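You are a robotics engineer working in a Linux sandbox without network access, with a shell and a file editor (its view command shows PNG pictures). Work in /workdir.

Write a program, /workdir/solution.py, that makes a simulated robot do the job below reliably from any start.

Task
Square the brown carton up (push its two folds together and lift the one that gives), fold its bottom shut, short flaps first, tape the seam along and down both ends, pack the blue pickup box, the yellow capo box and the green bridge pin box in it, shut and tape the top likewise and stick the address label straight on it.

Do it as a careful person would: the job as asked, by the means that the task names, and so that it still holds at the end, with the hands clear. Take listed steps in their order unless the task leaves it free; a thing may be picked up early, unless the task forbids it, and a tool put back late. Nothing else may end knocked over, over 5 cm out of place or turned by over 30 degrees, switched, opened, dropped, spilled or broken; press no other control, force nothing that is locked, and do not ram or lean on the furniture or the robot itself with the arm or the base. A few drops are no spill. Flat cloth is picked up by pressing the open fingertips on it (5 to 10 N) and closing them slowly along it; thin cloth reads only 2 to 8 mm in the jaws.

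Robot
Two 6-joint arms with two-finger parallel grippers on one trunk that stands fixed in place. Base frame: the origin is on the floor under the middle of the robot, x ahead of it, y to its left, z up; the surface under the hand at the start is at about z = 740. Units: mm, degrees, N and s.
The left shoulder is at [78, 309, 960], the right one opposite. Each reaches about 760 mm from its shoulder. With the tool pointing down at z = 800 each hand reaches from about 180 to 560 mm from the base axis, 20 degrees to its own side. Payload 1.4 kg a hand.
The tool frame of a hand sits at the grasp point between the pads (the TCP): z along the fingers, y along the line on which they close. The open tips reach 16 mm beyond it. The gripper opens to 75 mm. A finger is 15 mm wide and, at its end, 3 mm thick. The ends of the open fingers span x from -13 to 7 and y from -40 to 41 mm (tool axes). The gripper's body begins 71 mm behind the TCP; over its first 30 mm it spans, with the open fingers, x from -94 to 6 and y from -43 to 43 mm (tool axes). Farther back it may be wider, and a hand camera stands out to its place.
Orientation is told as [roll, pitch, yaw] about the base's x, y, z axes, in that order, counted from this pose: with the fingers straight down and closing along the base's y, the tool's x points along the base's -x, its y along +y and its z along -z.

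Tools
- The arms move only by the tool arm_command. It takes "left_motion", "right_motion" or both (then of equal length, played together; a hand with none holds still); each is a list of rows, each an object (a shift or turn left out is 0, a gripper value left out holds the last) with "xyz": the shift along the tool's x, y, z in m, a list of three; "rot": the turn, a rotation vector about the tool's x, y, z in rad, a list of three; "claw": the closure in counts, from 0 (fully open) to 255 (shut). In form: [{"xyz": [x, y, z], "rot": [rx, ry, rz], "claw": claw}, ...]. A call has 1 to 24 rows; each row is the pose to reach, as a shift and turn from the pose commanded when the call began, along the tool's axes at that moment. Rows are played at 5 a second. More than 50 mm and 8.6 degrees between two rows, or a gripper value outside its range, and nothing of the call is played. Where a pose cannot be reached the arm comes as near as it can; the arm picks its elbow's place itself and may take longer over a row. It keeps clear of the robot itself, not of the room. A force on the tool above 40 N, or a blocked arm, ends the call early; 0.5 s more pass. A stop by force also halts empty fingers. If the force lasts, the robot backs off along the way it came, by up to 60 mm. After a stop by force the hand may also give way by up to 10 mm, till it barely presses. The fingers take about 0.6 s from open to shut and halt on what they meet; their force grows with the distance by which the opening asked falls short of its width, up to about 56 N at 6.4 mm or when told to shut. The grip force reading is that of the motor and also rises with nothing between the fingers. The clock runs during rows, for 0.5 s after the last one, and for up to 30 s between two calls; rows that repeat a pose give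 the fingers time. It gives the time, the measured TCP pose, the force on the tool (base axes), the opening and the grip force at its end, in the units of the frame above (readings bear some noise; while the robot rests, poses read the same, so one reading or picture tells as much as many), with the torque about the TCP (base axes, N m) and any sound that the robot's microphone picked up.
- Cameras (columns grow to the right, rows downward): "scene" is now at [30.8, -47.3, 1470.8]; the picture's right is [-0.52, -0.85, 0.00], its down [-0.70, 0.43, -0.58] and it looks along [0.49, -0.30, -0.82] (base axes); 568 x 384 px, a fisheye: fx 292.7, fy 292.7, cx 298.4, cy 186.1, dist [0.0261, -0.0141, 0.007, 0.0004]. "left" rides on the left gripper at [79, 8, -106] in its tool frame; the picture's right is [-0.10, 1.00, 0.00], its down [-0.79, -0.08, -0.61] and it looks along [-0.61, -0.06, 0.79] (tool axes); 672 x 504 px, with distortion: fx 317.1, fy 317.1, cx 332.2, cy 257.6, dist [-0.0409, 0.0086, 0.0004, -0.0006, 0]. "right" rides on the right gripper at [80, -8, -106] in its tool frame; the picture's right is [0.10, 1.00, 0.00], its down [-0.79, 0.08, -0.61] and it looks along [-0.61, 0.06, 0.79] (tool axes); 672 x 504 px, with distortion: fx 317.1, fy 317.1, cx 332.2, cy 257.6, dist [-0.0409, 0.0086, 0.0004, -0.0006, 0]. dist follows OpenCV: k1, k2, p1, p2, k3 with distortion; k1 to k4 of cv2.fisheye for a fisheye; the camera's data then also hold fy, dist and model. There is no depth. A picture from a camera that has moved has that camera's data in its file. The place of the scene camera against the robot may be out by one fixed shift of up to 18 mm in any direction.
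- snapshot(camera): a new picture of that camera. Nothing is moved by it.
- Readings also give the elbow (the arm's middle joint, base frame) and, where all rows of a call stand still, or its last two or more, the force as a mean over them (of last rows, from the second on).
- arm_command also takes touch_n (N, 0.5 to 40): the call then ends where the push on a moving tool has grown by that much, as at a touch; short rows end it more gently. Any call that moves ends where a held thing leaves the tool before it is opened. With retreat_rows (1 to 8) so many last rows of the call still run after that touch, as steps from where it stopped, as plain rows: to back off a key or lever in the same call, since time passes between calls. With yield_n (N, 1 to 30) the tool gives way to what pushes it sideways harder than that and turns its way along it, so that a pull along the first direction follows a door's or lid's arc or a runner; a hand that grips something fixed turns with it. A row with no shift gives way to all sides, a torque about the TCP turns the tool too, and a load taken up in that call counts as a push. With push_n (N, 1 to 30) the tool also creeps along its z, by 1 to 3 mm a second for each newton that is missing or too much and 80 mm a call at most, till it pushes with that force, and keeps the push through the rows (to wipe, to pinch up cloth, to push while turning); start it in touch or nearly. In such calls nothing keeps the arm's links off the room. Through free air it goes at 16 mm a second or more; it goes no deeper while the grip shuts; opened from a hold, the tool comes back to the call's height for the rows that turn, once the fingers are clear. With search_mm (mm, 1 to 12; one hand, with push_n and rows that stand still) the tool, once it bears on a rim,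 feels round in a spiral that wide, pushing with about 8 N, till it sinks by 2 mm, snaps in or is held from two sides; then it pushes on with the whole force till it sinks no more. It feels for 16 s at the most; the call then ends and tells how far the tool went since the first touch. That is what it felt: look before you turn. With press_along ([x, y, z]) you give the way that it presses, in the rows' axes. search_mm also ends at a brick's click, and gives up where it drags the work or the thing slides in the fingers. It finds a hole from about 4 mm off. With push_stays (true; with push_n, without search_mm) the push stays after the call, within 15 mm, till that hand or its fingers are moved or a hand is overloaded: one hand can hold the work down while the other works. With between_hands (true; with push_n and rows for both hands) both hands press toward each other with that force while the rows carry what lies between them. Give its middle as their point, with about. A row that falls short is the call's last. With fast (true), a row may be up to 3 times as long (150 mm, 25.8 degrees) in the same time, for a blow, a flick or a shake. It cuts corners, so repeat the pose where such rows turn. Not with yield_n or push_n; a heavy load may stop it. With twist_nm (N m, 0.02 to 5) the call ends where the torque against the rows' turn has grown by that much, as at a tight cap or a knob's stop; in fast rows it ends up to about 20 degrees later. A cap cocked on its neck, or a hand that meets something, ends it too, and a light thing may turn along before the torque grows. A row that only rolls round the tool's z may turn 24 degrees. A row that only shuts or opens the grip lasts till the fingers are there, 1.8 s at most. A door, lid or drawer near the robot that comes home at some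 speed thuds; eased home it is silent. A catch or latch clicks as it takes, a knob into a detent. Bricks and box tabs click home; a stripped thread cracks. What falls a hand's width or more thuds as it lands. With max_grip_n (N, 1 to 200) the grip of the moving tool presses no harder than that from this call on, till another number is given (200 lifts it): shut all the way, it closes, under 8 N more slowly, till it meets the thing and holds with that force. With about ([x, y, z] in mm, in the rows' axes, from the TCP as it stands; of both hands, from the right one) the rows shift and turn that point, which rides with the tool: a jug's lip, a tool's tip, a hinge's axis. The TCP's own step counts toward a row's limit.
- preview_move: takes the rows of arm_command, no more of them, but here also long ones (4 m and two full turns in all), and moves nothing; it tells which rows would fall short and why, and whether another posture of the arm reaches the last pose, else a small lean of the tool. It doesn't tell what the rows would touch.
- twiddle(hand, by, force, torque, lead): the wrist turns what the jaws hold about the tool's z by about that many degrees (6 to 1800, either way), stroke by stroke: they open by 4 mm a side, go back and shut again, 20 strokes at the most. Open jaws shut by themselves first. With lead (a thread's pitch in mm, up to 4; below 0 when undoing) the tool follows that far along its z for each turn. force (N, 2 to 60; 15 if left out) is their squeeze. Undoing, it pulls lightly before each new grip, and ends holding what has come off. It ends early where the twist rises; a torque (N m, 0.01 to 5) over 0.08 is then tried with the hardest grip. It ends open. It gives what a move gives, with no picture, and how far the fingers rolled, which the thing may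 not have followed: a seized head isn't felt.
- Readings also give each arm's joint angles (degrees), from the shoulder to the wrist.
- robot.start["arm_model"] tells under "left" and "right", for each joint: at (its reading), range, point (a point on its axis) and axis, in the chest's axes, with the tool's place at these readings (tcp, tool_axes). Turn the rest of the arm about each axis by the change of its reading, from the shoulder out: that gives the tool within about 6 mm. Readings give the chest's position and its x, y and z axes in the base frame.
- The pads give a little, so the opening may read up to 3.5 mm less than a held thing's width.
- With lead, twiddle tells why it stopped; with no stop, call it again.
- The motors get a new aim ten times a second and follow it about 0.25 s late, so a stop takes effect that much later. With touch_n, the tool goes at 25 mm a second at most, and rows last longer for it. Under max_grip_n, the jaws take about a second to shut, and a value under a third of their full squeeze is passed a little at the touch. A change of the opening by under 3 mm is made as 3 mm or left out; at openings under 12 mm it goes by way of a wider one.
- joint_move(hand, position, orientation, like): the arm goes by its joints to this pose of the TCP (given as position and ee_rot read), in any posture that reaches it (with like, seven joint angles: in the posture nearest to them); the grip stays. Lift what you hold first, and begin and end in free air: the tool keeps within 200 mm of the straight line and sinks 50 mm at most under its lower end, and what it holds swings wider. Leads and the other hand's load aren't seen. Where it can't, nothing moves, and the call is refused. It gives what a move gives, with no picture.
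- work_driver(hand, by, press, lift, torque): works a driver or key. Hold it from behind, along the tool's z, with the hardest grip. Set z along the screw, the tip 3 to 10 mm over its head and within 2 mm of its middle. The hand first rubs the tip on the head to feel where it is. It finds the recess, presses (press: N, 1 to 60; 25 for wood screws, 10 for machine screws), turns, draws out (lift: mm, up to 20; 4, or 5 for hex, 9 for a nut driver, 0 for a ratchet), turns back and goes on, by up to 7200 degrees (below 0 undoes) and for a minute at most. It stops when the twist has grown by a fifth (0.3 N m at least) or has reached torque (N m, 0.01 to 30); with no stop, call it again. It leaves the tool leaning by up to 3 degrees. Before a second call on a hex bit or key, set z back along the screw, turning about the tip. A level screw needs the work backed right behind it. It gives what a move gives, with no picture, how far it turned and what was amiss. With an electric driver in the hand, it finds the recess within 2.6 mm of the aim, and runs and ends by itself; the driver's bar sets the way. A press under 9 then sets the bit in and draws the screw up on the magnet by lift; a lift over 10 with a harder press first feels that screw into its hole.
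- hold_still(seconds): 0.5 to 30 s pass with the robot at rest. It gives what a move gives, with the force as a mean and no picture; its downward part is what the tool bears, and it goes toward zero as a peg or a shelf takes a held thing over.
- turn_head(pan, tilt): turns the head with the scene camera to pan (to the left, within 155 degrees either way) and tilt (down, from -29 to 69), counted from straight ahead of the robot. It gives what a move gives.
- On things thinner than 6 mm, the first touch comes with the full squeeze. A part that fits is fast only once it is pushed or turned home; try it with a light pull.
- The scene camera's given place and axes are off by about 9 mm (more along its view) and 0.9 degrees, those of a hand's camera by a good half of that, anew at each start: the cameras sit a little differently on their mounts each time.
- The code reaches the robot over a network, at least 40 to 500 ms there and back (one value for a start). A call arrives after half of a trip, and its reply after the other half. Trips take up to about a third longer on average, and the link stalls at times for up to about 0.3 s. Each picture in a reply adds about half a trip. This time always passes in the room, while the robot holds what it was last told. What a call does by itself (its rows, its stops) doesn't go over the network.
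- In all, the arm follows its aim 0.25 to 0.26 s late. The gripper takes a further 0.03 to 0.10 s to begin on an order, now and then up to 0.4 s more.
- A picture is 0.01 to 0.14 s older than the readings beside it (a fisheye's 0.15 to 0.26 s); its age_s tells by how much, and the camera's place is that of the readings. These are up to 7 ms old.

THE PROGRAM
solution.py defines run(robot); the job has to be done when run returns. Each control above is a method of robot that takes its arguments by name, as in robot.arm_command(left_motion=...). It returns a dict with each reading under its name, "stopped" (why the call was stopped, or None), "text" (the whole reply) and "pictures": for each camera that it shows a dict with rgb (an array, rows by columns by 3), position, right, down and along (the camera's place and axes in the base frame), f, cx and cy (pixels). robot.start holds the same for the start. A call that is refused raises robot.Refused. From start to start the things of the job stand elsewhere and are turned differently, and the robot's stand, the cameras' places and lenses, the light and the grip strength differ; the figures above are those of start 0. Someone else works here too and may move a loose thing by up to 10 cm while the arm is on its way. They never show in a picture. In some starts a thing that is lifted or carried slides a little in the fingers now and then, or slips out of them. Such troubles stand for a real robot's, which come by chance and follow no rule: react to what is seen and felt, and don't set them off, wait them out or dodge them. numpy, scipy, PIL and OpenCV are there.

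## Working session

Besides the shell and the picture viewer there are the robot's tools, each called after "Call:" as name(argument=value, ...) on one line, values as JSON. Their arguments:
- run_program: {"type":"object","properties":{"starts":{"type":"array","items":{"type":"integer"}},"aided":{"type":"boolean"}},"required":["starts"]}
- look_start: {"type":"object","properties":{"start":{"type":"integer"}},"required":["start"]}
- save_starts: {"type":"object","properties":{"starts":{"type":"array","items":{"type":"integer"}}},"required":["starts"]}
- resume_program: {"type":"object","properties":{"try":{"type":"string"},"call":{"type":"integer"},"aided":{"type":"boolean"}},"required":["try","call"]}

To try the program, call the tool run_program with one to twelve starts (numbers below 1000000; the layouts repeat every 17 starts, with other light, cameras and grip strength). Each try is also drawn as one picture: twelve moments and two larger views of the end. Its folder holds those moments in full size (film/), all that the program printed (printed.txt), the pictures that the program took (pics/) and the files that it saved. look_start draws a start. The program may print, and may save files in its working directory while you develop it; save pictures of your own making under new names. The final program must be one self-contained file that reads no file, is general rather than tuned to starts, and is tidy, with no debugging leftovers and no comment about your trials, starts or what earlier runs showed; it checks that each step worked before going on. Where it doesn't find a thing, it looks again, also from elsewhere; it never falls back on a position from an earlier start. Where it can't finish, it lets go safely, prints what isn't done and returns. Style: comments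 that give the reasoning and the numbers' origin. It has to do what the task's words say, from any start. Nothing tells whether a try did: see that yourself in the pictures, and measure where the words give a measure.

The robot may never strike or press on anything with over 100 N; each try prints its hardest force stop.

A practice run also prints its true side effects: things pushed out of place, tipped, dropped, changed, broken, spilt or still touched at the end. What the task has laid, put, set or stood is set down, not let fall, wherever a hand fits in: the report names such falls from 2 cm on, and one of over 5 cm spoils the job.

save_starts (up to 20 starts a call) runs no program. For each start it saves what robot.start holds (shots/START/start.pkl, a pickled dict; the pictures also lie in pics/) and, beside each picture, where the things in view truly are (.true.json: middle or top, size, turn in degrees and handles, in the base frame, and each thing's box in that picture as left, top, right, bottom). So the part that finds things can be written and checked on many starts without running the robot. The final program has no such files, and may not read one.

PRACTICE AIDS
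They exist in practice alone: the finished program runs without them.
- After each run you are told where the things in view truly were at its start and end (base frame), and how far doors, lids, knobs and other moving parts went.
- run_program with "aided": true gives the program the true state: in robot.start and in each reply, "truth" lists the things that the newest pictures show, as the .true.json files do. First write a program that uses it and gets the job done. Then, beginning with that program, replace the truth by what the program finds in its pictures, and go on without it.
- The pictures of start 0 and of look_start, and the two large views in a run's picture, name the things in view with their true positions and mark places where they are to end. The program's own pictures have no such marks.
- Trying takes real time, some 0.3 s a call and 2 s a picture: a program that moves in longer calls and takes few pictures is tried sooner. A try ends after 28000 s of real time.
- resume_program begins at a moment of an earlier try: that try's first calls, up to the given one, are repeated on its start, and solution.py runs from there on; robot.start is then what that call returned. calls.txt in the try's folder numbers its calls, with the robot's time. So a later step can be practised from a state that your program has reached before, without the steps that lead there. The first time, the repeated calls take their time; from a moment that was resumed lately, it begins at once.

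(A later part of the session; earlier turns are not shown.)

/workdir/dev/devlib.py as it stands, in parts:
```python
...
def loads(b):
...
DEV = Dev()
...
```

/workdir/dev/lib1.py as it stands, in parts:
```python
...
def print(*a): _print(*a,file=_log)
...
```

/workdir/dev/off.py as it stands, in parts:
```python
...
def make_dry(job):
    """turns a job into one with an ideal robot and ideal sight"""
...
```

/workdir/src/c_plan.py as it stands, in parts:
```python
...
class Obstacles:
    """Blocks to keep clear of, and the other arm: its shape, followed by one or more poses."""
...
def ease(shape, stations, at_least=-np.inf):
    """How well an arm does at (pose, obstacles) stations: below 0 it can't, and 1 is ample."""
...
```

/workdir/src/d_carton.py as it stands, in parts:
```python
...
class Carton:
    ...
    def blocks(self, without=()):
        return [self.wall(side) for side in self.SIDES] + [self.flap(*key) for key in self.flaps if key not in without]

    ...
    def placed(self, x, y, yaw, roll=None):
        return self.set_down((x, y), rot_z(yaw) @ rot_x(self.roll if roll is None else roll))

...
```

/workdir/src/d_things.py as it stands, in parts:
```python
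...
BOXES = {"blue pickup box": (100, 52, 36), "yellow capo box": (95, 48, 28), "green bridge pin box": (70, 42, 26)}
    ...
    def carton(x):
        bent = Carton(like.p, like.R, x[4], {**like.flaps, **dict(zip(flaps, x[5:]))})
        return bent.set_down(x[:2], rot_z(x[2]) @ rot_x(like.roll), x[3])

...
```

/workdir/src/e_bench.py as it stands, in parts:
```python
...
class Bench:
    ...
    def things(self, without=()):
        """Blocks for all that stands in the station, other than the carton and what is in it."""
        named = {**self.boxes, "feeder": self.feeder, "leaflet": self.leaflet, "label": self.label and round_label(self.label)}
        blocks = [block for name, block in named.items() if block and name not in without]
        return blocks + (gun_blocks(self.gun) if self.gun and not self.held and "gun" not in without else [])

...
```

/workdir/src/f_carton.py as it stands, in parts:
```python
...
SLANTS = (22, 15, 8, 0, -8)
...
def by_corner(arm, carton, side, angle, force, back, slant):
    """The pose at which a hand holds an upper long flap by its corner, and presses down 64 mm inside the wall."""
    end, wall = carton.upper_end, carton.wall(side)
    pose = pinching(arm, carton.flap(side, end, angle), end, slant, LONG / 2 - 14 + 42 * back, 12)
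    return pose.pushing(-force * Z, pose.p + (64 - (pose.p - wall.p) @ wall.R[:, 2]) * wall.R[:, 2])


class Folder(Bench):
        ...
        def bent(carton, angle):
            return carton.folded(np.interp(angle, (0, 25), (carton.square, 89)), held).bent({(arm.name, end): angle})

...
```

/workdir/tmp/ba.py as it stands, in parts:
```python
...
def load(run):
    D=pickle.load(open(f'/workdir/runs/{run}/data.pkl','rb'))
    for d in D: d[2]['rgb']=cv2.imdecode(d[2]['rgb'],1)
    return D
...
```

```bash
cd /workdir; grep -n "^==\|TROUBLE\|^choose\|dry spot" runs/119_start157/log.txt | cut -c1-190 | sed -n '/fold the right top/,$p' | grep -v "dry spot" | head -50; grep -n "dry spot" runs/119_start157/log.txt | tail -8;  for r in runs/119_*; do echo $r $(grep -h "^tape\|hold lean\|choose brace" $r/log.txt | sed 's/Counter.*//' | tr '\n' ' '); done
```

```text
539:== 599 fold the right top flap #1 (1091 s)
541:choose fold a short flap 1.0 [] 
546:choose fold a short flap 1.0 [] 
565:== 633 fold the left top flap #1 (1156 s)
568:choose fold a short flap 1.0 [] 
573:choose fold a short flap 1.0 [] 
592:== 668 move the gun for the top #2 (1238 s)
593:choose move the gun 1.0 [np.False_, -205, 180, 12, 0] 
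606:== 686 crease the left top flap #1 (1269 s)
607:choose crease a flap 1.0 [8, -20] 
620:== 701 crease the right top flap #1 (1310 s)
621:choose crease a flap 1.0 [8, -20] 
635:== 714 place the carton to fold the front top flap #1 (1351 s)
636:choose slide the carton 0.97 [32, 0, 1, 0] 
637:choose slide the carton -2.98 [32, 0, 1, 0] station 0/9 room -4 q[-14 82 16 87 58 -22] gap -21 to 7 [516 -367 769] by [7 -3 16 0]
638:choose move the carton 1.0 [35] 
651:== 725 place the carton to fold the front top flap #2 (1394 s)
652:choose slide the carton 0.98 [32, 0, 1, 0] 
653:choose slide the carton -2.95 [32, 0, 1, 0] station 0/9 room -4 q[-14 82 16 87 58 -22] gap -21 to 7 [516 -368 769] by [7 -3 16 0]
654:choose move the carton 1.0 [15] 
666:== 736 fold the front top flap #1 (1426 s)
668:choose hold a long flap -5.06 [0] station 4/7 room -10 q[47 59 123 -98 48 -90] gap 44 to 0 [600 0 540] by [7 -48 -62 0]
669:736 TROUBLE no way to hold a long flap
683:== 750 place the carton to fold the front top flap #3 (1461 s)
684:choose slide the carton 0.98 [32, 0, 1, 0] 
685:choose slide the carton -3.06 [32, 0, 1, 0] station 0/9 room -4 q[-14 82 16 87 58 -22] gap -22 to 7 [516 -366 768] by [7 -3 16 0]
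686:choose move the carton 1.0 [35] 
690:753 TROUBLE an arm fell short
706:== 772 fold the front top flap #2 (1513 s)
708:choose hold a long flap -5.15 [0] station 4/7 room -10 q[47 59 123 -98 48 -90] gap 44 to 0 [600 0 540] by [7 -48 -62 0]
709:772 TROUBLE no way to hold a long flap
722:== 785 place the carton to fold the front top flap #4 (1551 s)
723:choose slide the carton 0.98 [32, 0, 1, 0] 
724:choose slide the carton -2.98 [32, 0, 1, 0] station 0/9 room -4 q[-14 82 16 87 58 -22] gap -21 to 7 [516 -367 768] by [7 -3 16 0]
725:choose move the carton 1.0 [35] 
729:789 TROUBLE an arm fell short
746:== 808 fold the front top flap #3 (1606 s)
748:choose hold a long flap -5.14 [0] station 4/7 room -10 q[47 59 123 -98 48 -90] gap 44 to 0 [600 0 540] by [7 -48 -62 0]
749:808 TROUBLE no way to hold a long flap
762:== 821 place the carton to fold the front top flap #5 (1647 s)
763:choose slide the carton 0.98 [32, 0, 1, 0] 
764:choose slide the carton -3.04 [32, 0, 1, 0] station 0/9 room -4 q[-14 82 16 87 58 -22] gap -22 to 7 [516 -367 768] by [7 -3 16 0]
765:choose move the carton 1.0 [35] 
769:824 TROUBLE an arm fell short
785:== 843 fold the front top flap #4 (1699 s)
787:choose hold a long flap -4.95 [0] station 4/7 room -10 q[47 58 123 -98 48 -90] gap 47 to 0 [600 0 540] by [7 -48 -62 0]
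788:843 TROUBLE no way to hold a long flap
801:== 856 place the carton to fold the front top flap #6 (1738 s)
802:choose slide the carton 0.98 [32, 0, 1, 0] 
803:choose slide the carton -3.03 [32, 0, 1, 0] station 0/9 room -4 q[-14 82 16 87 58 -22] gap -22 to 7 [516 -367 768] by [7 -3 16 0]
838:dry spot 0.01 [417 -215 792] y-55 r90 sq90 
840:dry spot 2.38 [489 -210 792] y-88 r90 sq88 
862:dry spot 1.18 [489 -210 792] y-92 r90 sq90 
863:dry spot 0.01 [417 -215 792] y-55 r90 sq90 
866:dry spot 0.44 [417 -185 792] y-55 r90 sq88 
877:dry spot 1.18 [489 -210 792] y-92 r90 sq90 
878:dry spot 0.01 [417 -215 792] y-55 r90 sq90 
880:dry spot 2.37 [489 -210 792] y-88 r90 sq88 
runs/119_start151 choose brace 1.0 [68, 45, 62, -40, -45] hold lean 38 13.1 tape [1.0, 1.0, 1.0] [True, True, True] choose brace 1.0 [68, 45, 54, -40, -45] hold lean 34 13.8 tape [1.0, 1.0, 1.0] [True, True, True]
runs/119_start152 choose brace 0.97 [68, 58, 75, -55, 0] hold lean 38 13.7 tape [1.0, 1.0, 1.0] [True, True, True] choose brace 1.0 [50, 58, 54, -40, -45] hold lean 34 14.3 tape [1.0, 1.0, 1.0] [True, True, True]
runs/119_start154 choose brace 1.0 [50, 66, 54, -40, -45] hold lean 38 13.8 tape [1.0, 1.0, 1.0] [True, True, True] choose brace 0.99 [50, 45, 54, -40, -45] hold lean 34 14.6 tape [1.0, 1.0, 1.0] [True, True, True]
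runs/119_start157 choose brace 1.0 [50, 58, 62, -40, -45] hold lean 34 13.7 tape [1.0, 1.0, 1.0] [True, True, True]
runs/119_start160 choose brace 0.94 [68, 58, 62, -40, -45] hold lean 42 13.0 tape [1.0, 1.0, 1.0] [True, True, True] choose brace 1.0 [50, 58, 54, -40, -45] hold lean 34 15.0 tape [1.0, 1.0, 1.0] [True, True, True]
runs/119_start161 choose brace 1.0 [50, 58, 62, -40, -45] choose brace 1.0 [50, 58, 62, -40, -45] hold lean 38 13.3 tape [1.0, 1.0, 1.0] [True, True, True] choose brace 0.37 [50, 66, 62, -40, -45] hold lean 34 14.1 tape [1.0, 1.0, 1.0] [True, True, True]
runs/119_start162 choose brace 0.97 [68, 58, 62, -40, -45] hold lean 38 13.2 tape [1.0, 1.0, 1.0] [True, True, True] choose brace 1.0 [50, 66, 62, -40, -45] hold lean 34 14.0 tape [1.0, 1.0, 1.0] [True, True, True]
runs/119_start163 choose brace 0.97 [68, 58, 62, -40, -45] hold lean 38 14.6 tape [1.0, 1.0, 1.0] [True, True, True] choose brace 1.0 [50, 66, 54, -40, -45] hold lean 34 15.6 tape [1.0, 1.0, 1.0] [True, True, True]
```

```bash
cd /workdir && export OMP_NUM_THREADS=1 OPENBLAS_NUM_THREADS=1; cat tmp/walls.py | head -30; dev/py tmp/walls.py 119_start162 119_start160 119_start154 119_start163 119_start161 119_start152 119_start151; ls -t tmp/*.png | head -2
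```

```text
# walls.py run... : the end walls, straightened (2.5 px/mm), from the looks after the top was taped
from off import *
import glob,re
def straight(view,carton,sign,px=2.6):
    way=carton.way; across=np.cross(way,Z)
    w,h=np.meshgrid(np.arange(-45,45,1/px)*-sign,np.arange(58,-58,-1/px))
    P=carton.middle+sign*(LONG/2+CARD)*way+w[...,None]*across+h[...,None]*Z
    uv=view.pixels(P).astype(np.float32)
    im=cv2.remap(view.rgb,uv[...,0],uv[...,1],cv2.INTER_CUBIC).astype(float)
    im=np.clip(im*150/np.percentile(im[40:-40,:,0],60),0,255).astype(np.uint8).copy()
    for mm in (0,25,50,75,100): y=int((58-FACE+mm)*px); cv2.line(im,(0,y),(14,y),(0,255,255),1)
    return im
out=[]
for run in sys.argv[1:]:
    log=open(f'/workdir/runs/{run}/log.txt').read()
    n=int(re.search(r'== (\d+) (place the carton to )?stick the label',log).group(1))
    ks=[int(f[-8:-4]) for f in sorted(glob.glob(f'/workdir/runs/{run}/q*.pkl')) if n-5<=int(f[-8:-4])<=n]
    job,views=shot(run,*ks)[:2]
    st=loads(pickle.load(open(f'/workdir/runs/{run}/states.pkl','rb'))[n][1])['job']
    row=[]
    for sign in (-1,1):
        c=st.carton; mid=c.middle+sign*LONG/2*c.way
        v=max(views,key=lambda v: (unit(v.p-mid)@(sign*c.way))/np.linalg.norm(v.p-mid))
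        row.append(straight(v,c,sign))
    im=np.hstack(row); cv2.putText(im,run[4:],(20,20),0,0.6,(255,255,255),2); out.append(im)
while len(out)%3: out.append(out[0]*0)
cv2.imwrite('/workdir/tmp/walls.png',np.vstack([np.hstack(out[i:i+3]) for i in range(0,len(out),3)])[...,::-1])
tmp/walls.png
tmp/plan9.png
```

View /workdir/tmp/walls.png

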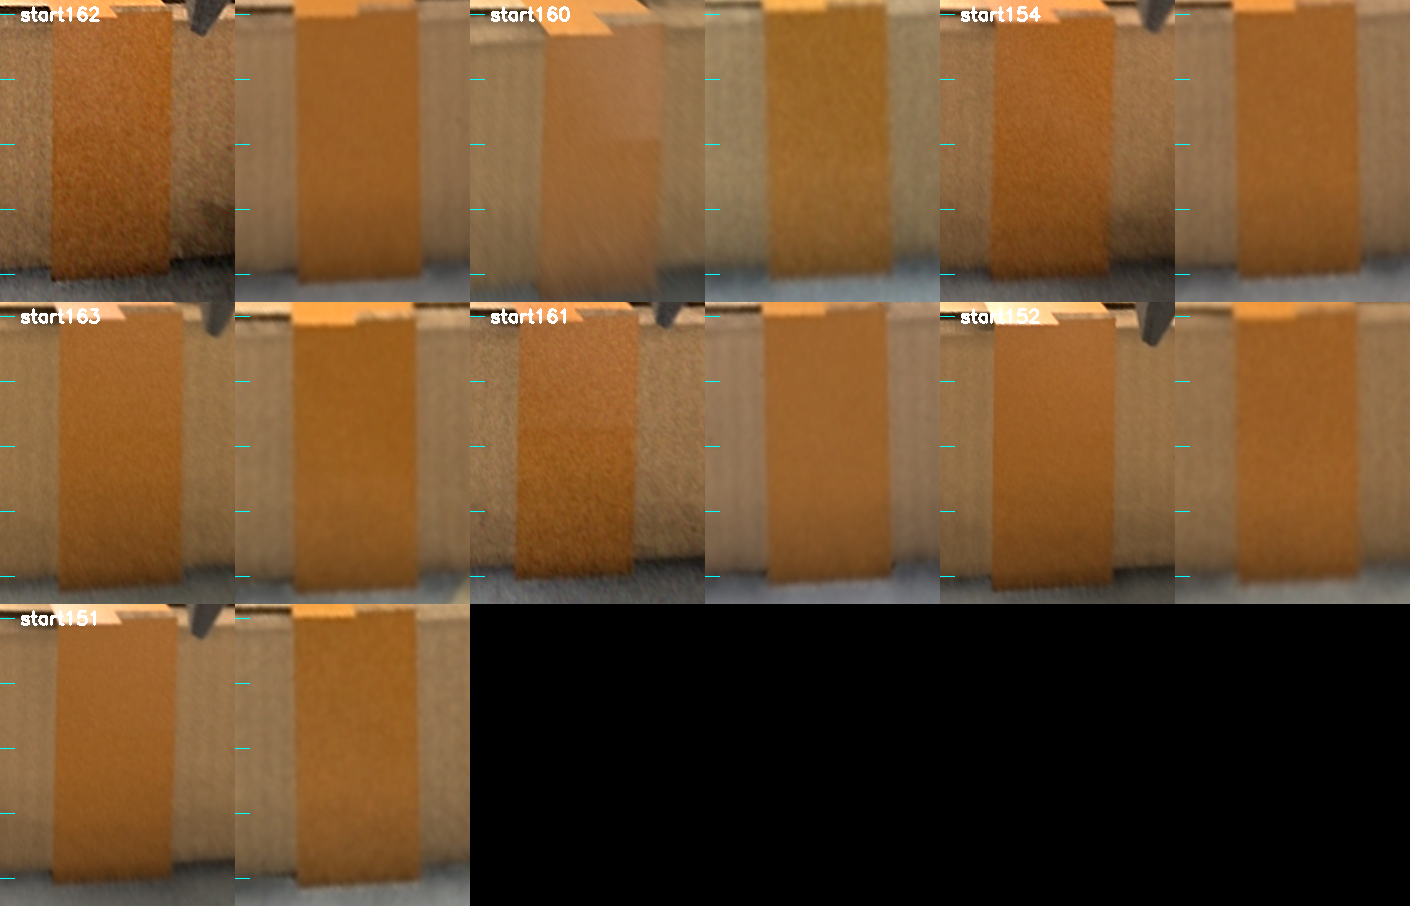

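```bash
cd /workdir && sed -n '575,705p' runs/119_start157/log.txt | grep -v "^route\|^carton\|^box\|^label" | cut -c1-220
```

```text
recheck 0.85 [-0.8 -2.1  2.1]
   647 close [419 -161 792] y-88 r90 sq87 FB90 FT-3 RB90 RT80 BB90 LB90 | err [0 -1 0] [0 0 0] sq-0 
      655 push l err [-10 0 -7] F [1 1 -3] r err [0 0 0] F [0 0 1]
      656 push l err [-15 3 -4] F [2 0 -3] r err [0 0 0] F [0 0 1]
      657 push l err [-7 6 -3] F [0 1 -3] r err [1 -2 -1] F [0 -2 1]
      depth -30
      658 push l err [-9 18 -18] F [0 3 1] r err [1 -3 -1] F [0 -5 0]
      659 push l err [-2 1 -5] F [0 0 1]
gun [ 553.5 -366.2   45.5   -0.7   -0.    -0. ] 0.94
   668 watch [369 -267 791] y-96 r90 sq88 FB90 FT-5 RB90 RT79 BB90 LB90 LT87 | err [2 -1 -1] [0 0 0] sq0 
dry spot 1.18 [489 -210 792] y-92 r90 sq90 
dry spot 0.01 [417 -215 792] y-55 r90 sq90 
dry gun spot (array([-35.8,   1.2,   0. ]), np.float64(-3.299962825643604)) 1.92
== 668 move the gun for the top #2 (1238 s)
choose move the gun 1.0 [np.False_, -205, 180, 12, 0] 
gun [ 554.3 -365.8   45.2    1.4   -0.     0. ] 0.89
   672 gun  gun err [1 -3 1]
seize gun 21.8 53.9
gun [ 525.  -365.2   42.3   -0.4    0.     0. ] 0.91
   686 watch [368 -267 792] y-96 r90 sq88 FB90 FT-5 RB90 RT79 BB90 LB90 LT88 | err [2 -1 -1] [0 0 0] sq0 
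dry spot 1.18 [489 -210 792] y-92 r90 sq90 
dry spot 0.01 [417 -215 792] y-55 r90 sq90 
dry gun spot (array([ 0., -0.,  0.]), np.float64(0.0)) 1.36
== 686 crease the left top flap #1 (1269 s)
choose crease a flap 1.0 [8, -20] 
recheck 0.89 [-0.2  1.2  0.2]
   689 close [368 -265 792] y-96 r90 sq88 FB90 FT-6 RB90 RT79 BB90 LB90 LT86 | err [1 0 -1] [0 0 0] sq0 
      693 astride r err [-7 -3 -8] F [0 0 -2]
gun [ 524.9 -365.2   42.4   -0.8    0.     0. ] 0.93
   701 watch [367 -275 792] y-97 r90 sq88 FB90 FT-4 RB90 RT80 BB90 LB90 LT91 | err [1 -1 0] [0 0 0] sq0 
dry spot 1.18 [489 -210 792] y-92 r90 sq90 
dry spot 0.01 [417 -215 792] y-55 r90 sq90 
dry gun spot (array([0., 0., 0.]), np.float64(0.0)) 1.37
== 701 crease the right top flap #1 (1310 s)
choose crease a flap 1.0 [8, -20] 
recheck 0.85 [ 0.1  1.  -0.1]
   704 close [367 -274 792] y-97 r90 sq87 FB90 FT-4 RB90 RT79 BB90 LB90 LT91 | err [1 0 -1] [0 0 0] sq-0 
      706 astride r err [-6 1 -6] F [0 0 -3]
gun [ 525.  -365.2   42.4   -0.3    0.     0. ] 0.91
   714 watch [367 -268 791] y-96 r90 sq88 FB90 FT-6 RB90 RT84 BB90 LB90 LT90 | err [1 -1 -1] [0 0 0] sq0 
dry spot 1.18 [489 -210 792] y-92 r90 sq90 
dry spot 0.01 [417 -215 792] y-55 r90 sq90 
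dry gun spot (array([-0., -0.,  0.]), np.float64(0.0)) 1.36
dry spot 2.39 [489 -210 792] y-88 r90 sq88 
== 714 place the carton to fold the front top flap #1 (1351 s)
choose slide the carton 0.97 [32, 0, 1, 0] 
choose slide the carton -2.98 [32, 0, 1, 0] station 0/9 room -4 q[-14 82 16 87 58 -22] gap -21 to 7 [516 -367 769] by [7 -3 16 0]
choose move the carton 1.0 [35] 
recheck 0.93 [-0.6  1.7  0.7]
   718 close [367 -266 792] y-96 r90 sq87 FB90 FT-6 RB90 RT84 BB90 LB90 LT89 | err [1 0 -1] [0 0 0] sq-0 
gun [ 525.  -365.4   42.6   -0.5    0.    -0. ] 0.93
   725 watch [368 -242 791] y-91 r90 sq88 FB90 FT-5 RB90 RT84 BB90 LB90 LT90 | err [1 -1 -2] [0 0 0] sq0 
dry spot 1.18 [489 -210 792] y-92 r90 sq90 
dry spot 0.01 [417 -215 792] y-55 r90 sq90 
dry gun spot (array([-0., -0.,  0.]), np.float64(0.0)) 1.36
dry spot 2.38 [489 -210 792] y-88 r90 sq88 
== 725 place the carton to fold the front top flap #2 (1394 s)
choose slide the carton 0.98 [32, 0, 1, 0] 
choose slide the carton -2.95 [32, 0, 1, 0] station 0/9 room -4 q[-14 82 16 87 58 -22] gap -21 to 7 [516 -368 769] by [7 -3 16 0]
choose move the carton 1.0 [15] 
recheck 0.93 [0.8 1.1 0.9]
   729 close [369 -241 792] y-91 r90 sq88 FB90 FT-4 RB90 RT85 BB90 LB90 LT88 | err [2 0 -1] [0 0 0] sq0 
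gun [ 524.7 -365.7   42.6   -0.1    0.    -0. ] 0.93
   736 watch [367 -233 791] y-90 r90 sq88 FB90 FT-6 RB90 RT84 BB90 LB90 LT89 | err [2 -1 -2] [0 0 0] sq0 
dry spot 1.18 [489 -210 792] y-92 r90 sq90 
dry spot 0.01 [417 -215 792] y-55 r90 sq90 
dry gun spot (array([-0.,  0.,  0.]), np.float64(0.0)) 1.36
== 736 fold the front top flap #1 (1426 s)
dry spot 0.44 [417 -185 792] y-55 r90 sq88 
choose hold a long flap -5.06 [0] station 4/7 room -10 q[47 59 123 -98 48 -90] gap 44 to 0 [600 0 540] by [7 -48 -62 0]
736 TROUBLE no way to hold a long flap
gun [ 525.6 -364.3   42.3   -0.9   -0.    -0. ] 0.94
   750 watch [367 -233 792] y-89 r90 sq88 FB90 FT-4 RB90 RT85 BB90 LB90 LT91 | err [1 -1 0] [0 0 0] sq0 
dry spot 1.18 [489 -210 792] y-92 r90 sq90 
dry spot 0.01 [417 -215 792] y-55 r90 sq90 
dry gun spot (array([-0.,  0.,  0.]), np.float64(0.0)) 1.37
dry spot 2.37 [489 -210 792] y-88 r90 sq88 
== 750 place the carton to fold the front top flap #3 (1461 s)
choose slide the carton 0.98 [32, 0, 1, 0] 
choose slide the carton -3.06 [32, 0, 1, 0] station 0/9 room -4 q[-14 82 16 87 58 -22] gap -22 to 7 [516 -366 768] by [7 -3 16 0]
choose move the carton 1.0 [35] 
753 TEXT ["right hand out of reach, approached as far as the arm can: row 5 (row 5: the arm would meet the robot's body; short by 9.0 mm and 5.0 degrees)"]
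753 TROUBLE an arm fell short
pinned left [-2.8 -1.2  2.6] [ 0.3  0.3 -0.2]
pinned right [ 1.  -1.5  4.5] [-0.1  0.  -0.1]
gun [ 525.  -364.2   42.4   -0.8   -0.    -0. ] 0.94
   772 watch [367 -233 791] y-90 r90 sq88 FB90 FT-5 RB90 RT83 BB90 LB90 LT89 | err [1 0 -2] [0 0 0] sq0 
dry spot 1.18 [489 -210 792] y-92 r90 sq90 
dry spot 0.01 [417 -215 792] y-55 r90 sq90 
dry gun spot (array([0., 0., 0.]), np.float64(0.0)) 1.39
```

```bash
cd /workdir && grep -n "^==\|dry gun spot\|survey" runs/119_start157/log.txt | cut -c1-150 | head -60; grep -n "watch" runs/119_start157/log.txt | cut -c1-75 | head -30; sed -n '/def things/,/def spot/p' src/e_bench.py | head -70
```

```text
15:survey dz -4.3 front 233.0 border 305.0 leaflet [676 -83 877] gun [685 -517 767] label [637 229 813] ['blue pickup box', 'yellow capo box', 'green 
28:dry gun spot (array([ 1. , 62.4, -0. ]), np.float64(56.801033165700346)) 1.49
29:== 48 move the gun for the bottom #1 (150 s)
45:dry gun spot (array([-1.5,  6.5, -0. ]), np.float64(-0.1471150290993819)) 1.13
47:== 62 square the carton up #1 (175 s)
79:dry gun spot (array([-3.9,  6. ,  0. ]), np.float64(0.0016637253236240213)) 1.13
81:== 89 turn the carton from 0 to 270 degrees #1 (230 s)
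104:dry gun spot (array([-4.1,  6.3,  0. ]), np.float64(0.1391175428519773)) 1.13
106:== 105 turn the carton from 0 to 270 degrees #2 (268 s)
125:dry gun spot (array([-2.8,  4.1,  0. ]), np.float64(0.02145450151996897)) 1.12
126:== 125 fold the right bottom flap #1 (310 s)
154:dry gun spot (array([-3.5,  5.7,  0. ]), np.float64(0.05697630632852224)) 1.13
155:== 156 fold the left bottom flap #1 (365 s)
184:dry gun spot (array([-4.4,  6.2,  0. ]), np.float64(0.19357734192644216)) 1.13
185:== 191 crease the left bottom flap #1 (422 s)
201:dry gun spot (array([-4.8,  6.4,  0. ]), np.float64(0.027760893943792553)) 1.13
202:== 204 crease the right bottom flap #1 (446 s)
221:dry gun spot (array([-5. ,  6.6,  0. ]), np.float64(-0.13099320590922048)) 1.14
223:== 224 fold the back bottom flap #1 (475 s)
241:dry gun spot (array([-4.1,  5.5,  0. ]), np.float64(0.03812713105617149)) 1.13
243:== 239 fold the front bottom flap #1 (514 s)
261:dry gun spot (array([-3.6,  5.5,  0. ]), np.float64(0.08540054030487454)) 1.32
263:== 254 tape the bottom #1 (551 s)
329:== 357 turn the carton from 270 to 90 degrees #1 (718 s)
346:== 377 turn the carton from 180 to 90 degrees #1 (741 s)
367:== 393 turn the carton from 180 to 90 degrees #2 (767 s)
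384:== 416 pack the blue pickup box #1 (806 s)
403:== 436 pack the blue pickup box #2 (833 s)
426:== 467 make room #1 (875 s)
444:== 480 pack the yellow capo box #1 (898 s)
462:== 503 pack the yellow capo box #2 (927 s)
484:== 535 pack the green bridge pin box #1 (971 s)
501:== 558 pack the green bridge pin box #2 (1005 s)
524:dry gun spot (array([-34. ,   3.4,   0. ]), np.float64(0.21043587089130256)) 2.11
525:== 582 move the gun for the top #1 (1054 s)
538:dry gun spot (array([0., 0., 0.]), np.float64(0.0)) 1.98
539:== 599 fold the right top flap #1 (1091 s)
564:dry gun spot (array([-34.5,   0.9,  -0. ]), np.float64(-3.294221523935164)) 1.92
565:== 633 fold the left top flap #1 (1156 s)
591:dry gun spot (array([-35.8,   1.2,   0. ]), np.float64(-3.299962825643604)) 1.92
592:== 668 move the gun for the top #2 (1238 s)
605:dry gun spot (array([ 0., -0.,  0.]), np.float64(0.0)) 1.36
606:== 686 crease the left top flap #1 (1269 s)
619:dry gun spot (array([0., 0., 0.]), np.float64(0.0)) 1.37
620:== 701 crease the right top flap #1 (1310 s)
633:dry gun spot (array([-0., -0.,  0.]), np.float64(0.0)) 1.36
635:== 714 place the carton to fold the front top flap #1 (1351 s)
649:dry gun spot (array([-0., -0.,  0.]), np.float64(0.0)) 1.36
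651:== 725 place the carton to fold the front top flap #2 (1394 s)
665:dry gun spot (array([-0.,  0.,  0.]), np.float64(0.0)) 1.36
666:== 736 fold the front top flap #1 (1426 s)
681:dry gun spot (array([-0.,  0.,  0.]), np.float64(0.0)) 1.37
683:== 750 place the carton to fold the front top flap #3 (1461 s)
705:dry gun spot (array([0., 0., 0.]), np.float64(0.0)) 1.39
706:== 772 fold the front top flap #2 (1513 s)
720:dry gun spot (array([-0.,  0.,  0.]), np.float64(0.0)) 1.36
722:== 785 place the carton to fold the front top flap #4 (1551 s)
745:dry gun spot (array([0., 0., 0.]), np.float64(0.0)) 1.39
746:== 808 fold the front top flap #3 (1606 s)
760:dry gun spot (array([-0., -0.,  0.]), np.float64(0.0)) 1.36
25:   48 watch [369 -102 747] y-88 r0 sq2  | err [0 -3 0] [0 0 1] sq0 
42:   62 watch [370 -102 746] y-88 r0 sq2  | err [1 -3 0] [0 0 0] sq0 
76:   89 watch [369 -125 818] y-88 r0 sq86 BB-5 | err [1 0 -1] [0 0 0] sq0 
101:   105 watch [422 -148 818] y-99 r0 sq83 BB-5 | err [1 -1 0] [0 0 0] sq
122:   125 watch [425 -152 866] y-85 r270 sq74 BB-4 | err [1 -1 0] [0 0 0] 
151:   156 watch [441 -131 867] y-83 r270 sq87 RB77 BB-7 | err [1 -1 0] [0 
181:   191 watch [404 -242 867] y-96 r270 sq87 RB77 BB-8 LB84 | err [2 -1 0
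198:   204 watch [403 -240 867] y-98 r270 sq87 RB76 BB-7 LB111 | err [1 -1 
218:   224 watch [400 -245 867] y-95 r270 sq87 RB94 BB-7 LB89 | err [1 -1 1
238:   239 watch [401 -241 866] y-95 r270 sq87 RB89 BB42 LB89 | err [1 -1 0
258:   254 watch [423 -213 865] y-54 r270 sq87 FB40 RB86 BB42 LB86 | err [1
315:   351 watch [423 -211 866] y-54 r270 sq88 FB81 RB88 BB86 LB92 | err [1
328:   357 watch [423 -212 866] y-54 r270 sq88 FB90 RB90 BB90 LB90 | err [1
345:   377 watch [434 -205 819] y-72 r180 sq88 FB90 RB90 BB90 LB90 | err [2
366:   393 watch [408 -206 819] y-107 r180 sq87 FB90 RB90 BB90 LB90 | err [
383:   416 watch [405 -223 793] y-82 r90 sq88 FB90 FT-4 RB90 BB90 BT3 LB90 
402:   436 watch [405 -224 793] y-82 r90 sq88 FB90 FT-4 RB90 BB90 LB90 | er
425:   467 watch [405 -224 792] y-82 r90 sq88 FB90 FT-4 RB90 BB90 LB90 | er
443:   480 watch [402 -225 792] y-81 r90 sq88 FB90 FT-4 RB90 BB90 LB90 | er
461:   503 watch [403 -224 792] y-81 r90 sq88 FB90 FT-4 RB90 BB90 BT3 LB90 
483:   535 watch [400 -225 792] y-80 r90 sq88 FB90 FT-4 RB90 BB90 LB90 | er
500:   558 watch [400 -225 792] y-80 r90 sq88 FB90 FT-4 RB90 BB90 LB90 | er
521:   582 watch [400 -225 792] y-80 r90 sq88 FB90 FT-4 RB90 BB90 LB90 | er
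535:   599 watch [399 -225 792] y-80 r90 sq88 FB90 FT-4 RB90 BB90 LB90 | er
561:   633 watch [420 -161 792] y-88 r90 sq88 FB90 FT-4 RB90 RT81 BB90 BT3 
588:   668 watch [369 -267 791] y-96 r90 sq88 FB90 FT-5 RB90 RT79 BB90 LB90
602:   686 watch [368 -267 792] y-96 r90 sq88 FB90 FT-5 RB90 RT79 BB90 LB90
616:   701 watch [367 -275 792] y-97 r90 sq88 FB90 FT-4 RB90 RT80 BB90 LB90
630:   714 watch [367 -268 791] y-96 r90 sq88 FB90 FT-6 RB90 RT84 BB90 LB90
646:   725 watch [368 -242 791] y-91 r90 sq88 FB90 FT-5 RB90 RT84 BB90 LB90
    def things(self, without=()):
        """Blocks for all that stands in the station, other than the carton and what is in it."""
        named = {**self.boxes, "feeder": self.feeder, "leaflet": self.leaflet, "label": self.label and round_label(self.label)}
        blocks = [block for name, block in named.items() if block and name not in without]
        return blocks + (gun_blocks(self.gun) if self.gun and not self.held and "gun" not in without else [])

    def neighbours(self):
        """Blocks for the stations on both sides: low things from just beyond the borders, and leaflets like ours.

        Where a box of ours has got beyond a border, there is room for the fingers beside it.
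        """
        def free(y, out):
            return 30 + max([0, *((out * (box.skin()[:, 1] - y)).max() for box in self.boxes.values())])

        sides = ((self.border, 1), (self.border - STATION, -1))
        return ([Block([self.front + 300, y + (200 + free(y, out)) * out, TABLE + 25], np.eye(3), [600, 400, 50]) for y, out in sides] +
                [Block([self.leaflet.p[0], y + 280 * out, self.leaflet.p[2]], rot_z(-90) @ rot_x(-27), [500, 60, 297]) for y, out in sides])

    def around(self, carton=None, without=(), other=None):
        """The obstacles: the things, the carton (as it is, or as given) and maybe another arm."""
        return Obstacles(self.things(without) + self.neighbours() + (carton or self.carton).blocks(without), other)

    # ---------------------------------------------------------------- moving

    def travel(self, goals, widths=None, exact=True, preferred=()):
        """Takes arms by free ways to their goals, one after the other."""
        for arm, goal in goals.items():
            other = self.other(arm)
            shape = self.shape(arm, max((widths or {}).get(arm, 0), arm.width))

            def way():
                return route(shape, self.around(other=(self.shape(other), other.goal)), arm.goal, goal, preferred)

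            for refuge, idle in ((lookout, other in list(goals)[1:]), (stowed, is_at(other, lookout))):
                if idle and Obstacles([], (self.shape(other), other.goal)).spare(shape, goal) < (-3 if refuge is lookout else 25):
                    self.travel({other: refuge(other)}, exact=False)
            if max(arm.goal.apart(goal)) > 3 or widths:
                arm.trim = np.zeros(6)
                try:
                    rows = way()
                except Trouble:
                    if not is_at(other, lookout):
                        raise
                    self.travel({other: stowed(other)}, exact=False)
                    rows = way()
                self.body.play({arm: rows + rows[-1:]}, widths)
        if exact:
            self.body.settle(*goals)

    def out_first(self):
        """The arms in the order in which they withdraw: a stowed one might else bar the other's way."""
        return sorted(self.body.arms, key=lambda arm: is_at(arm, stowed))

    def approach(self, poses, widths, recheck=None):
        """Brings hands just short of a thing, looks whether it is still there, and corrects them by what is seen.

        poses is a function that gives each hand's pose from what is known at the time.
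        """
        self.travel(poses(), widths, exact=False)
        try:
            (recheck or self.recheck_carton)(self.glance(*poses()))
        except Trouble:
            # If the looks in between lead back to the same pose, the thing is there, and only shows badly from here.
            here = next(iter(poses().values()))
            if not any(max(here.apart(pose)) < 10 for pose in self.blind_spots):
                self.blind_spots.append(here)
                raise
        self.blind_spots = []
        self.body.move(poses(), speed=60)
        self.body.settle(*poses())
```

View /workdir/runs/119_start157/film.png

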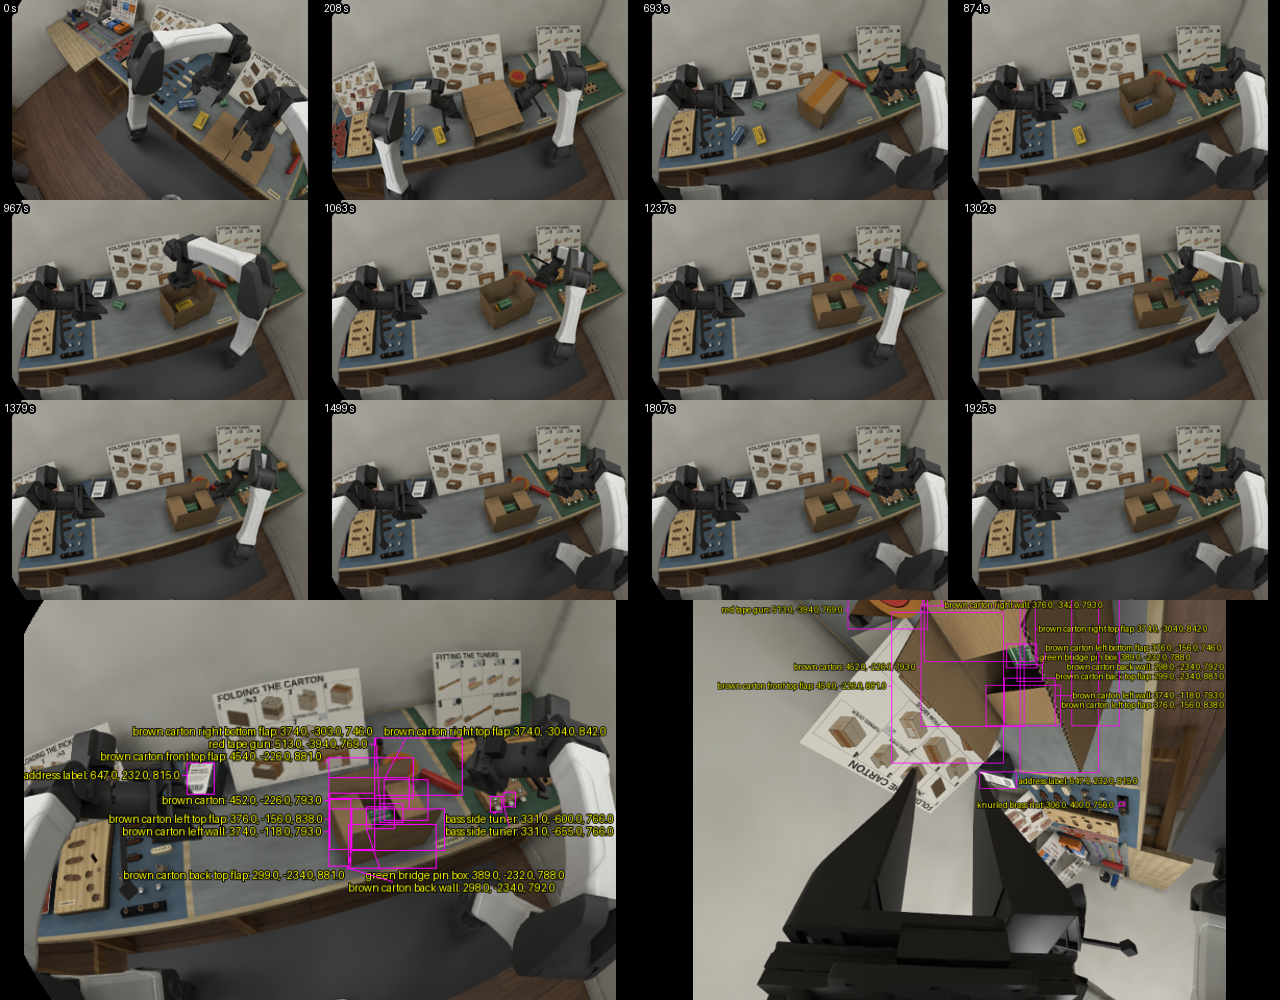

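```bash
cd /workdir && export OMP_NUM_THREADS=1 OPENBLAS_NUM_THREADS=1 && sed -n '26,28p' runs/119_start157/log.txt; cat > tmp/lf1.py <<'EOF'
from off import *
DEV.f=open('/dev/null','w')
st=pickle.load(open('/workdir/runs/119_start157/states.pkl','rb'))
j=make_dry(loads(st[714][1])['job']); c=j.carton
shape, fixed = j.shape(j.left, 30), Obstacles(j.things(["gun", *BOXES]))
def e(carton,side):
    return max((round(ease(shape, [(by_corner(j.left, carton, side, *step, slant), fixed) for step in ((88, 8, 0), (52, 0, 1), (0, 0, 1))], -9),1),slant) for slant in SLANTS)
def full(carton,side):
    j.carton=carton; before=Obstacles(carton.blocks([(side,1)]))
    return max((round(ease(shape,[(by_corner(j.left,carton,side,*step,slant), before) for step in ((None, 0, 1), (None, 0, 0), (35, 8, 0), (55, 8, 0))]+[(by_corner(j.left,carton,side,88,8,0,slant),Obstacles([]))]),1),slant) for slant in SLANTS)
for x in (370,395,420,445,470):
  for y in (-270,-240,-210,-180,-150):
    out=[]
    for yaw in (-112,-104,-96,-88,-80):
        k=c.placed(x,y,yaw); k2=k.bent({(k.far_side,1):45})
        out.append(f'{yaw}: {e(k,k.far_side)[0]:4.1f} {e(k,k.near_side)[0]:4.1f} / {full(k2,k.near_side)[0]:4.1f} |')
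    print(x,y,*out,flush=True)
EOF
dev/py tmp/lf1.py
```

```text
dry spot 0.41 [417 -236 865] y-88 r90 sq90 
dry spot 0.01 [417 -215 865] y-55 r90 sq90 
dry gun spot (array([ 1. , 62.4, -0. ]), np.float64(56.801033165700346)) 1.49
370 -270 -112:  0.9  1.0 /  1.0 | -104:  0.5  1.0 /  0.9 | -96: -0.1  1.0 /  0.5 | -88: -2.4  1.0 /  0.2 | -80: -3.5  1.0 /  0.2 |
370 -240 -112:  0.7  0.8 /  1.0 | -104:  0.1  1.0 /  0.6 | -96: -2.2  1.0 /  0.2 | -88: -4.7  1.0 /  0.2 | -80: -6.2  0.7 / -0.5 |
370 -210 -112:  0.4  0.6 /  0.7 | -104: -1.1  0.9 /  0.4 | -96: -4.2  1.0 /  0.2 | -88: -6.9  1.0 /  0.1 | -80: -9.0  0.4 / -0.5 |
370 -180 -112:  0.1  0.3 /  0.4 | -104: -2.9  0.7 /  0.2 | -96: -6.2  0.9 /  0.2 | -88: -9.1  0.8 / -0.5 | -80: -10.6  0.1 / -0.5 |
370 -150 -112: -2.4  0.0 /  0.0 | -104: -4.5  0.4 /  0.2 | -96: -7.9  0.6 /  0.2 | -88: -9.8  0.6 / -0.5 | -80: -12.8 -0.8 / -0.8 |
395 -270 -112:  0.8  0.9 /  1.0 | -104:  0.8  1.0 /  1.0 | -96:  0.3  1.0 /  0.7 | -88: -0.7  1.0 /  0.4 | -80: -1.6  1.0 /  0.2 |
395 -240 -112:  0.6  0.7 /  0.8 | -104:  0.5  1.0 /  0.9 | -96: -0.3  1.0 /  0.5 | -88: -2.9  1.0 /  0.2 | -80: -4.2  1.0 /  0.2 |
395 -210 -112:  0.5  0.5 /  0.6 | -104:  0.2  0.8 /  0.7 | -96: -2.3  1.0 /  0.3 | -88: -5.0  1.0 /  0.2 | -80: -6.9  0.7 / -0.5 |
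395 -180 -112:  0.1  0.2 /  0.2 | -104: -0.7  0.6 /  0.5 | -96: -4.0  0.8 /  0.2 | -88: -7.0  0.9 /  0.2 | -80: -9.4  0.5 / -0.5 |
395 -150 -112: -1.7 -16.5 / -26.9 | -104: -2.2  0.3 /  0.3 | -96: -5.7  0.6 /  0.2 | -88: -8.9  0.7 / -0.4 | -80: -10.5  0.3 / -0.5 |
420 -270 -112: -0.8  0.8 /  1.0 | -104:  1.0  1.0 /  1.0 | -96:  0.6  1.0 /  1.0 | -88:  0.2  1.0 /  0.6 | -80: -0.3  1.0 /  0.5 |
420 -240 -112:  0.5  0.6 /  0.7 | -104:  0.8  1.0 /  1.0 | -96:  0.3  1.0 /  0.7 | -88: -1.1  1.0 /  0.4 | -80: -2.9  1.0 /  0.2 |
420 -210 -112:  0.3  0.4 /  0.4 | -104:  0.5  0.9 /  0.9 | -96: -0.2  1.0 /  0.5 | -88: -3.0  1.0 /  0.2 | -80: -5.3  1.0 /  0.2 |
420 -180 -112:  0.0  0.1 /  0.1 | -104:  0.2  0.7 /  0.8 | -96: -1.9  1.0 /  0.3 | -88: -4.9  1.0 /  0.2 | -80: -7.4  0.8 / -0.1 |
420 -150 -112: -5.0 -16.8 / -27.7 | -104:  0.0  0.5 /  0.6 | -96: -3.4  0.9 /  0.2 | -88: -6.6  0.8 /  0.2 | -80: -9.4  0.6 / -0.5 |
445 -270 -112: -3.5 -0.3 / -0.3 | -104:  1.0  1.0 /  1.0 | -96:  0.9  1.0 /  1.0 | -88:  0.5  1.0 /  0.9 | -80:  0.2  1.0 /  0.6 |
445 -240 -112: -1.8  0.5 /  0.6 | -104:  1.0  1.0 /  1.0 | -96:  0.6  1.0 /  1.0 | -88:  0.1  1.0 /  0.6 | -80: -1.4  1.0 /  0.4 |
445 -210 -112: -1.0  0.3 /  0.3 | -104:  0.8  1.0 /  1.0 | -96:  0.3  1.0 /  0.8 | -88: -1.0  1.0 /  0.4 | -80: -3.4  1.0 /  0.2 |
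445 -180 -112: -8.1  0.0 /  0.0 | -104:  0.6  0.7 /  0.8 | -96:  0.0  1.0 /  0.6 | -88: -2.8  1.0 /  0.2 | -80: -5.4  1.0 /  0.2 |
445 -150 -112: -8.2 -16.8 / -28.3 | -104:  0.3  0.4 /  0.5 | -96: -1.2  0.8 /  0.4 | -88: -4.4  1.0 /  0.2 | -80: -7.2  1.0 /  0.1 |
470 -270 -112: -6.3 -2.9 / -2.9 | -104: -0.8  1.0 /  1.0 | -96:  1.0  1.0 /  1.0 | -88:  0.8  1.0 /  1.0 | -80:  0.4  1.0 /  0.9 |
470 -240 -112: -4.8 -0.9 / -0.9 | -104: -0.3  1.0 /  1.0 | -96:  1.0  1.0 /  1.0 | -88:  0.5  1.0 /  0.9 | -80:  0.1  1.0 /  0.6 |
470 -210 -112: -4.7  0.2 /  0.2 | -104: -0.2  0.9 /  1.0 | -96:  0.7  1.0 /  1.0 | -88:  0.2  1.0 /  0.6 | -80: -1.5  1.0 /  0.3 |
470 -180 -112: -11.7 -28.0 / -28.0 | -104:  0.1  0.6 /  0.7 | -96:  0.4  0.9 /  0.9 | -88: -0.6  1.0 /  0.4 | -80: -3.3  1.0 /  0.2 |
470 -150 -112: -11.4 -15.7 / -28.7 | -104:  0.1  0.3 /  0.4 | -96:  0.2  0.7 /  0.7 | -88: -2.1  1.0 /  0.3 | -80: -5.0  1.0 /  0.2 |
```

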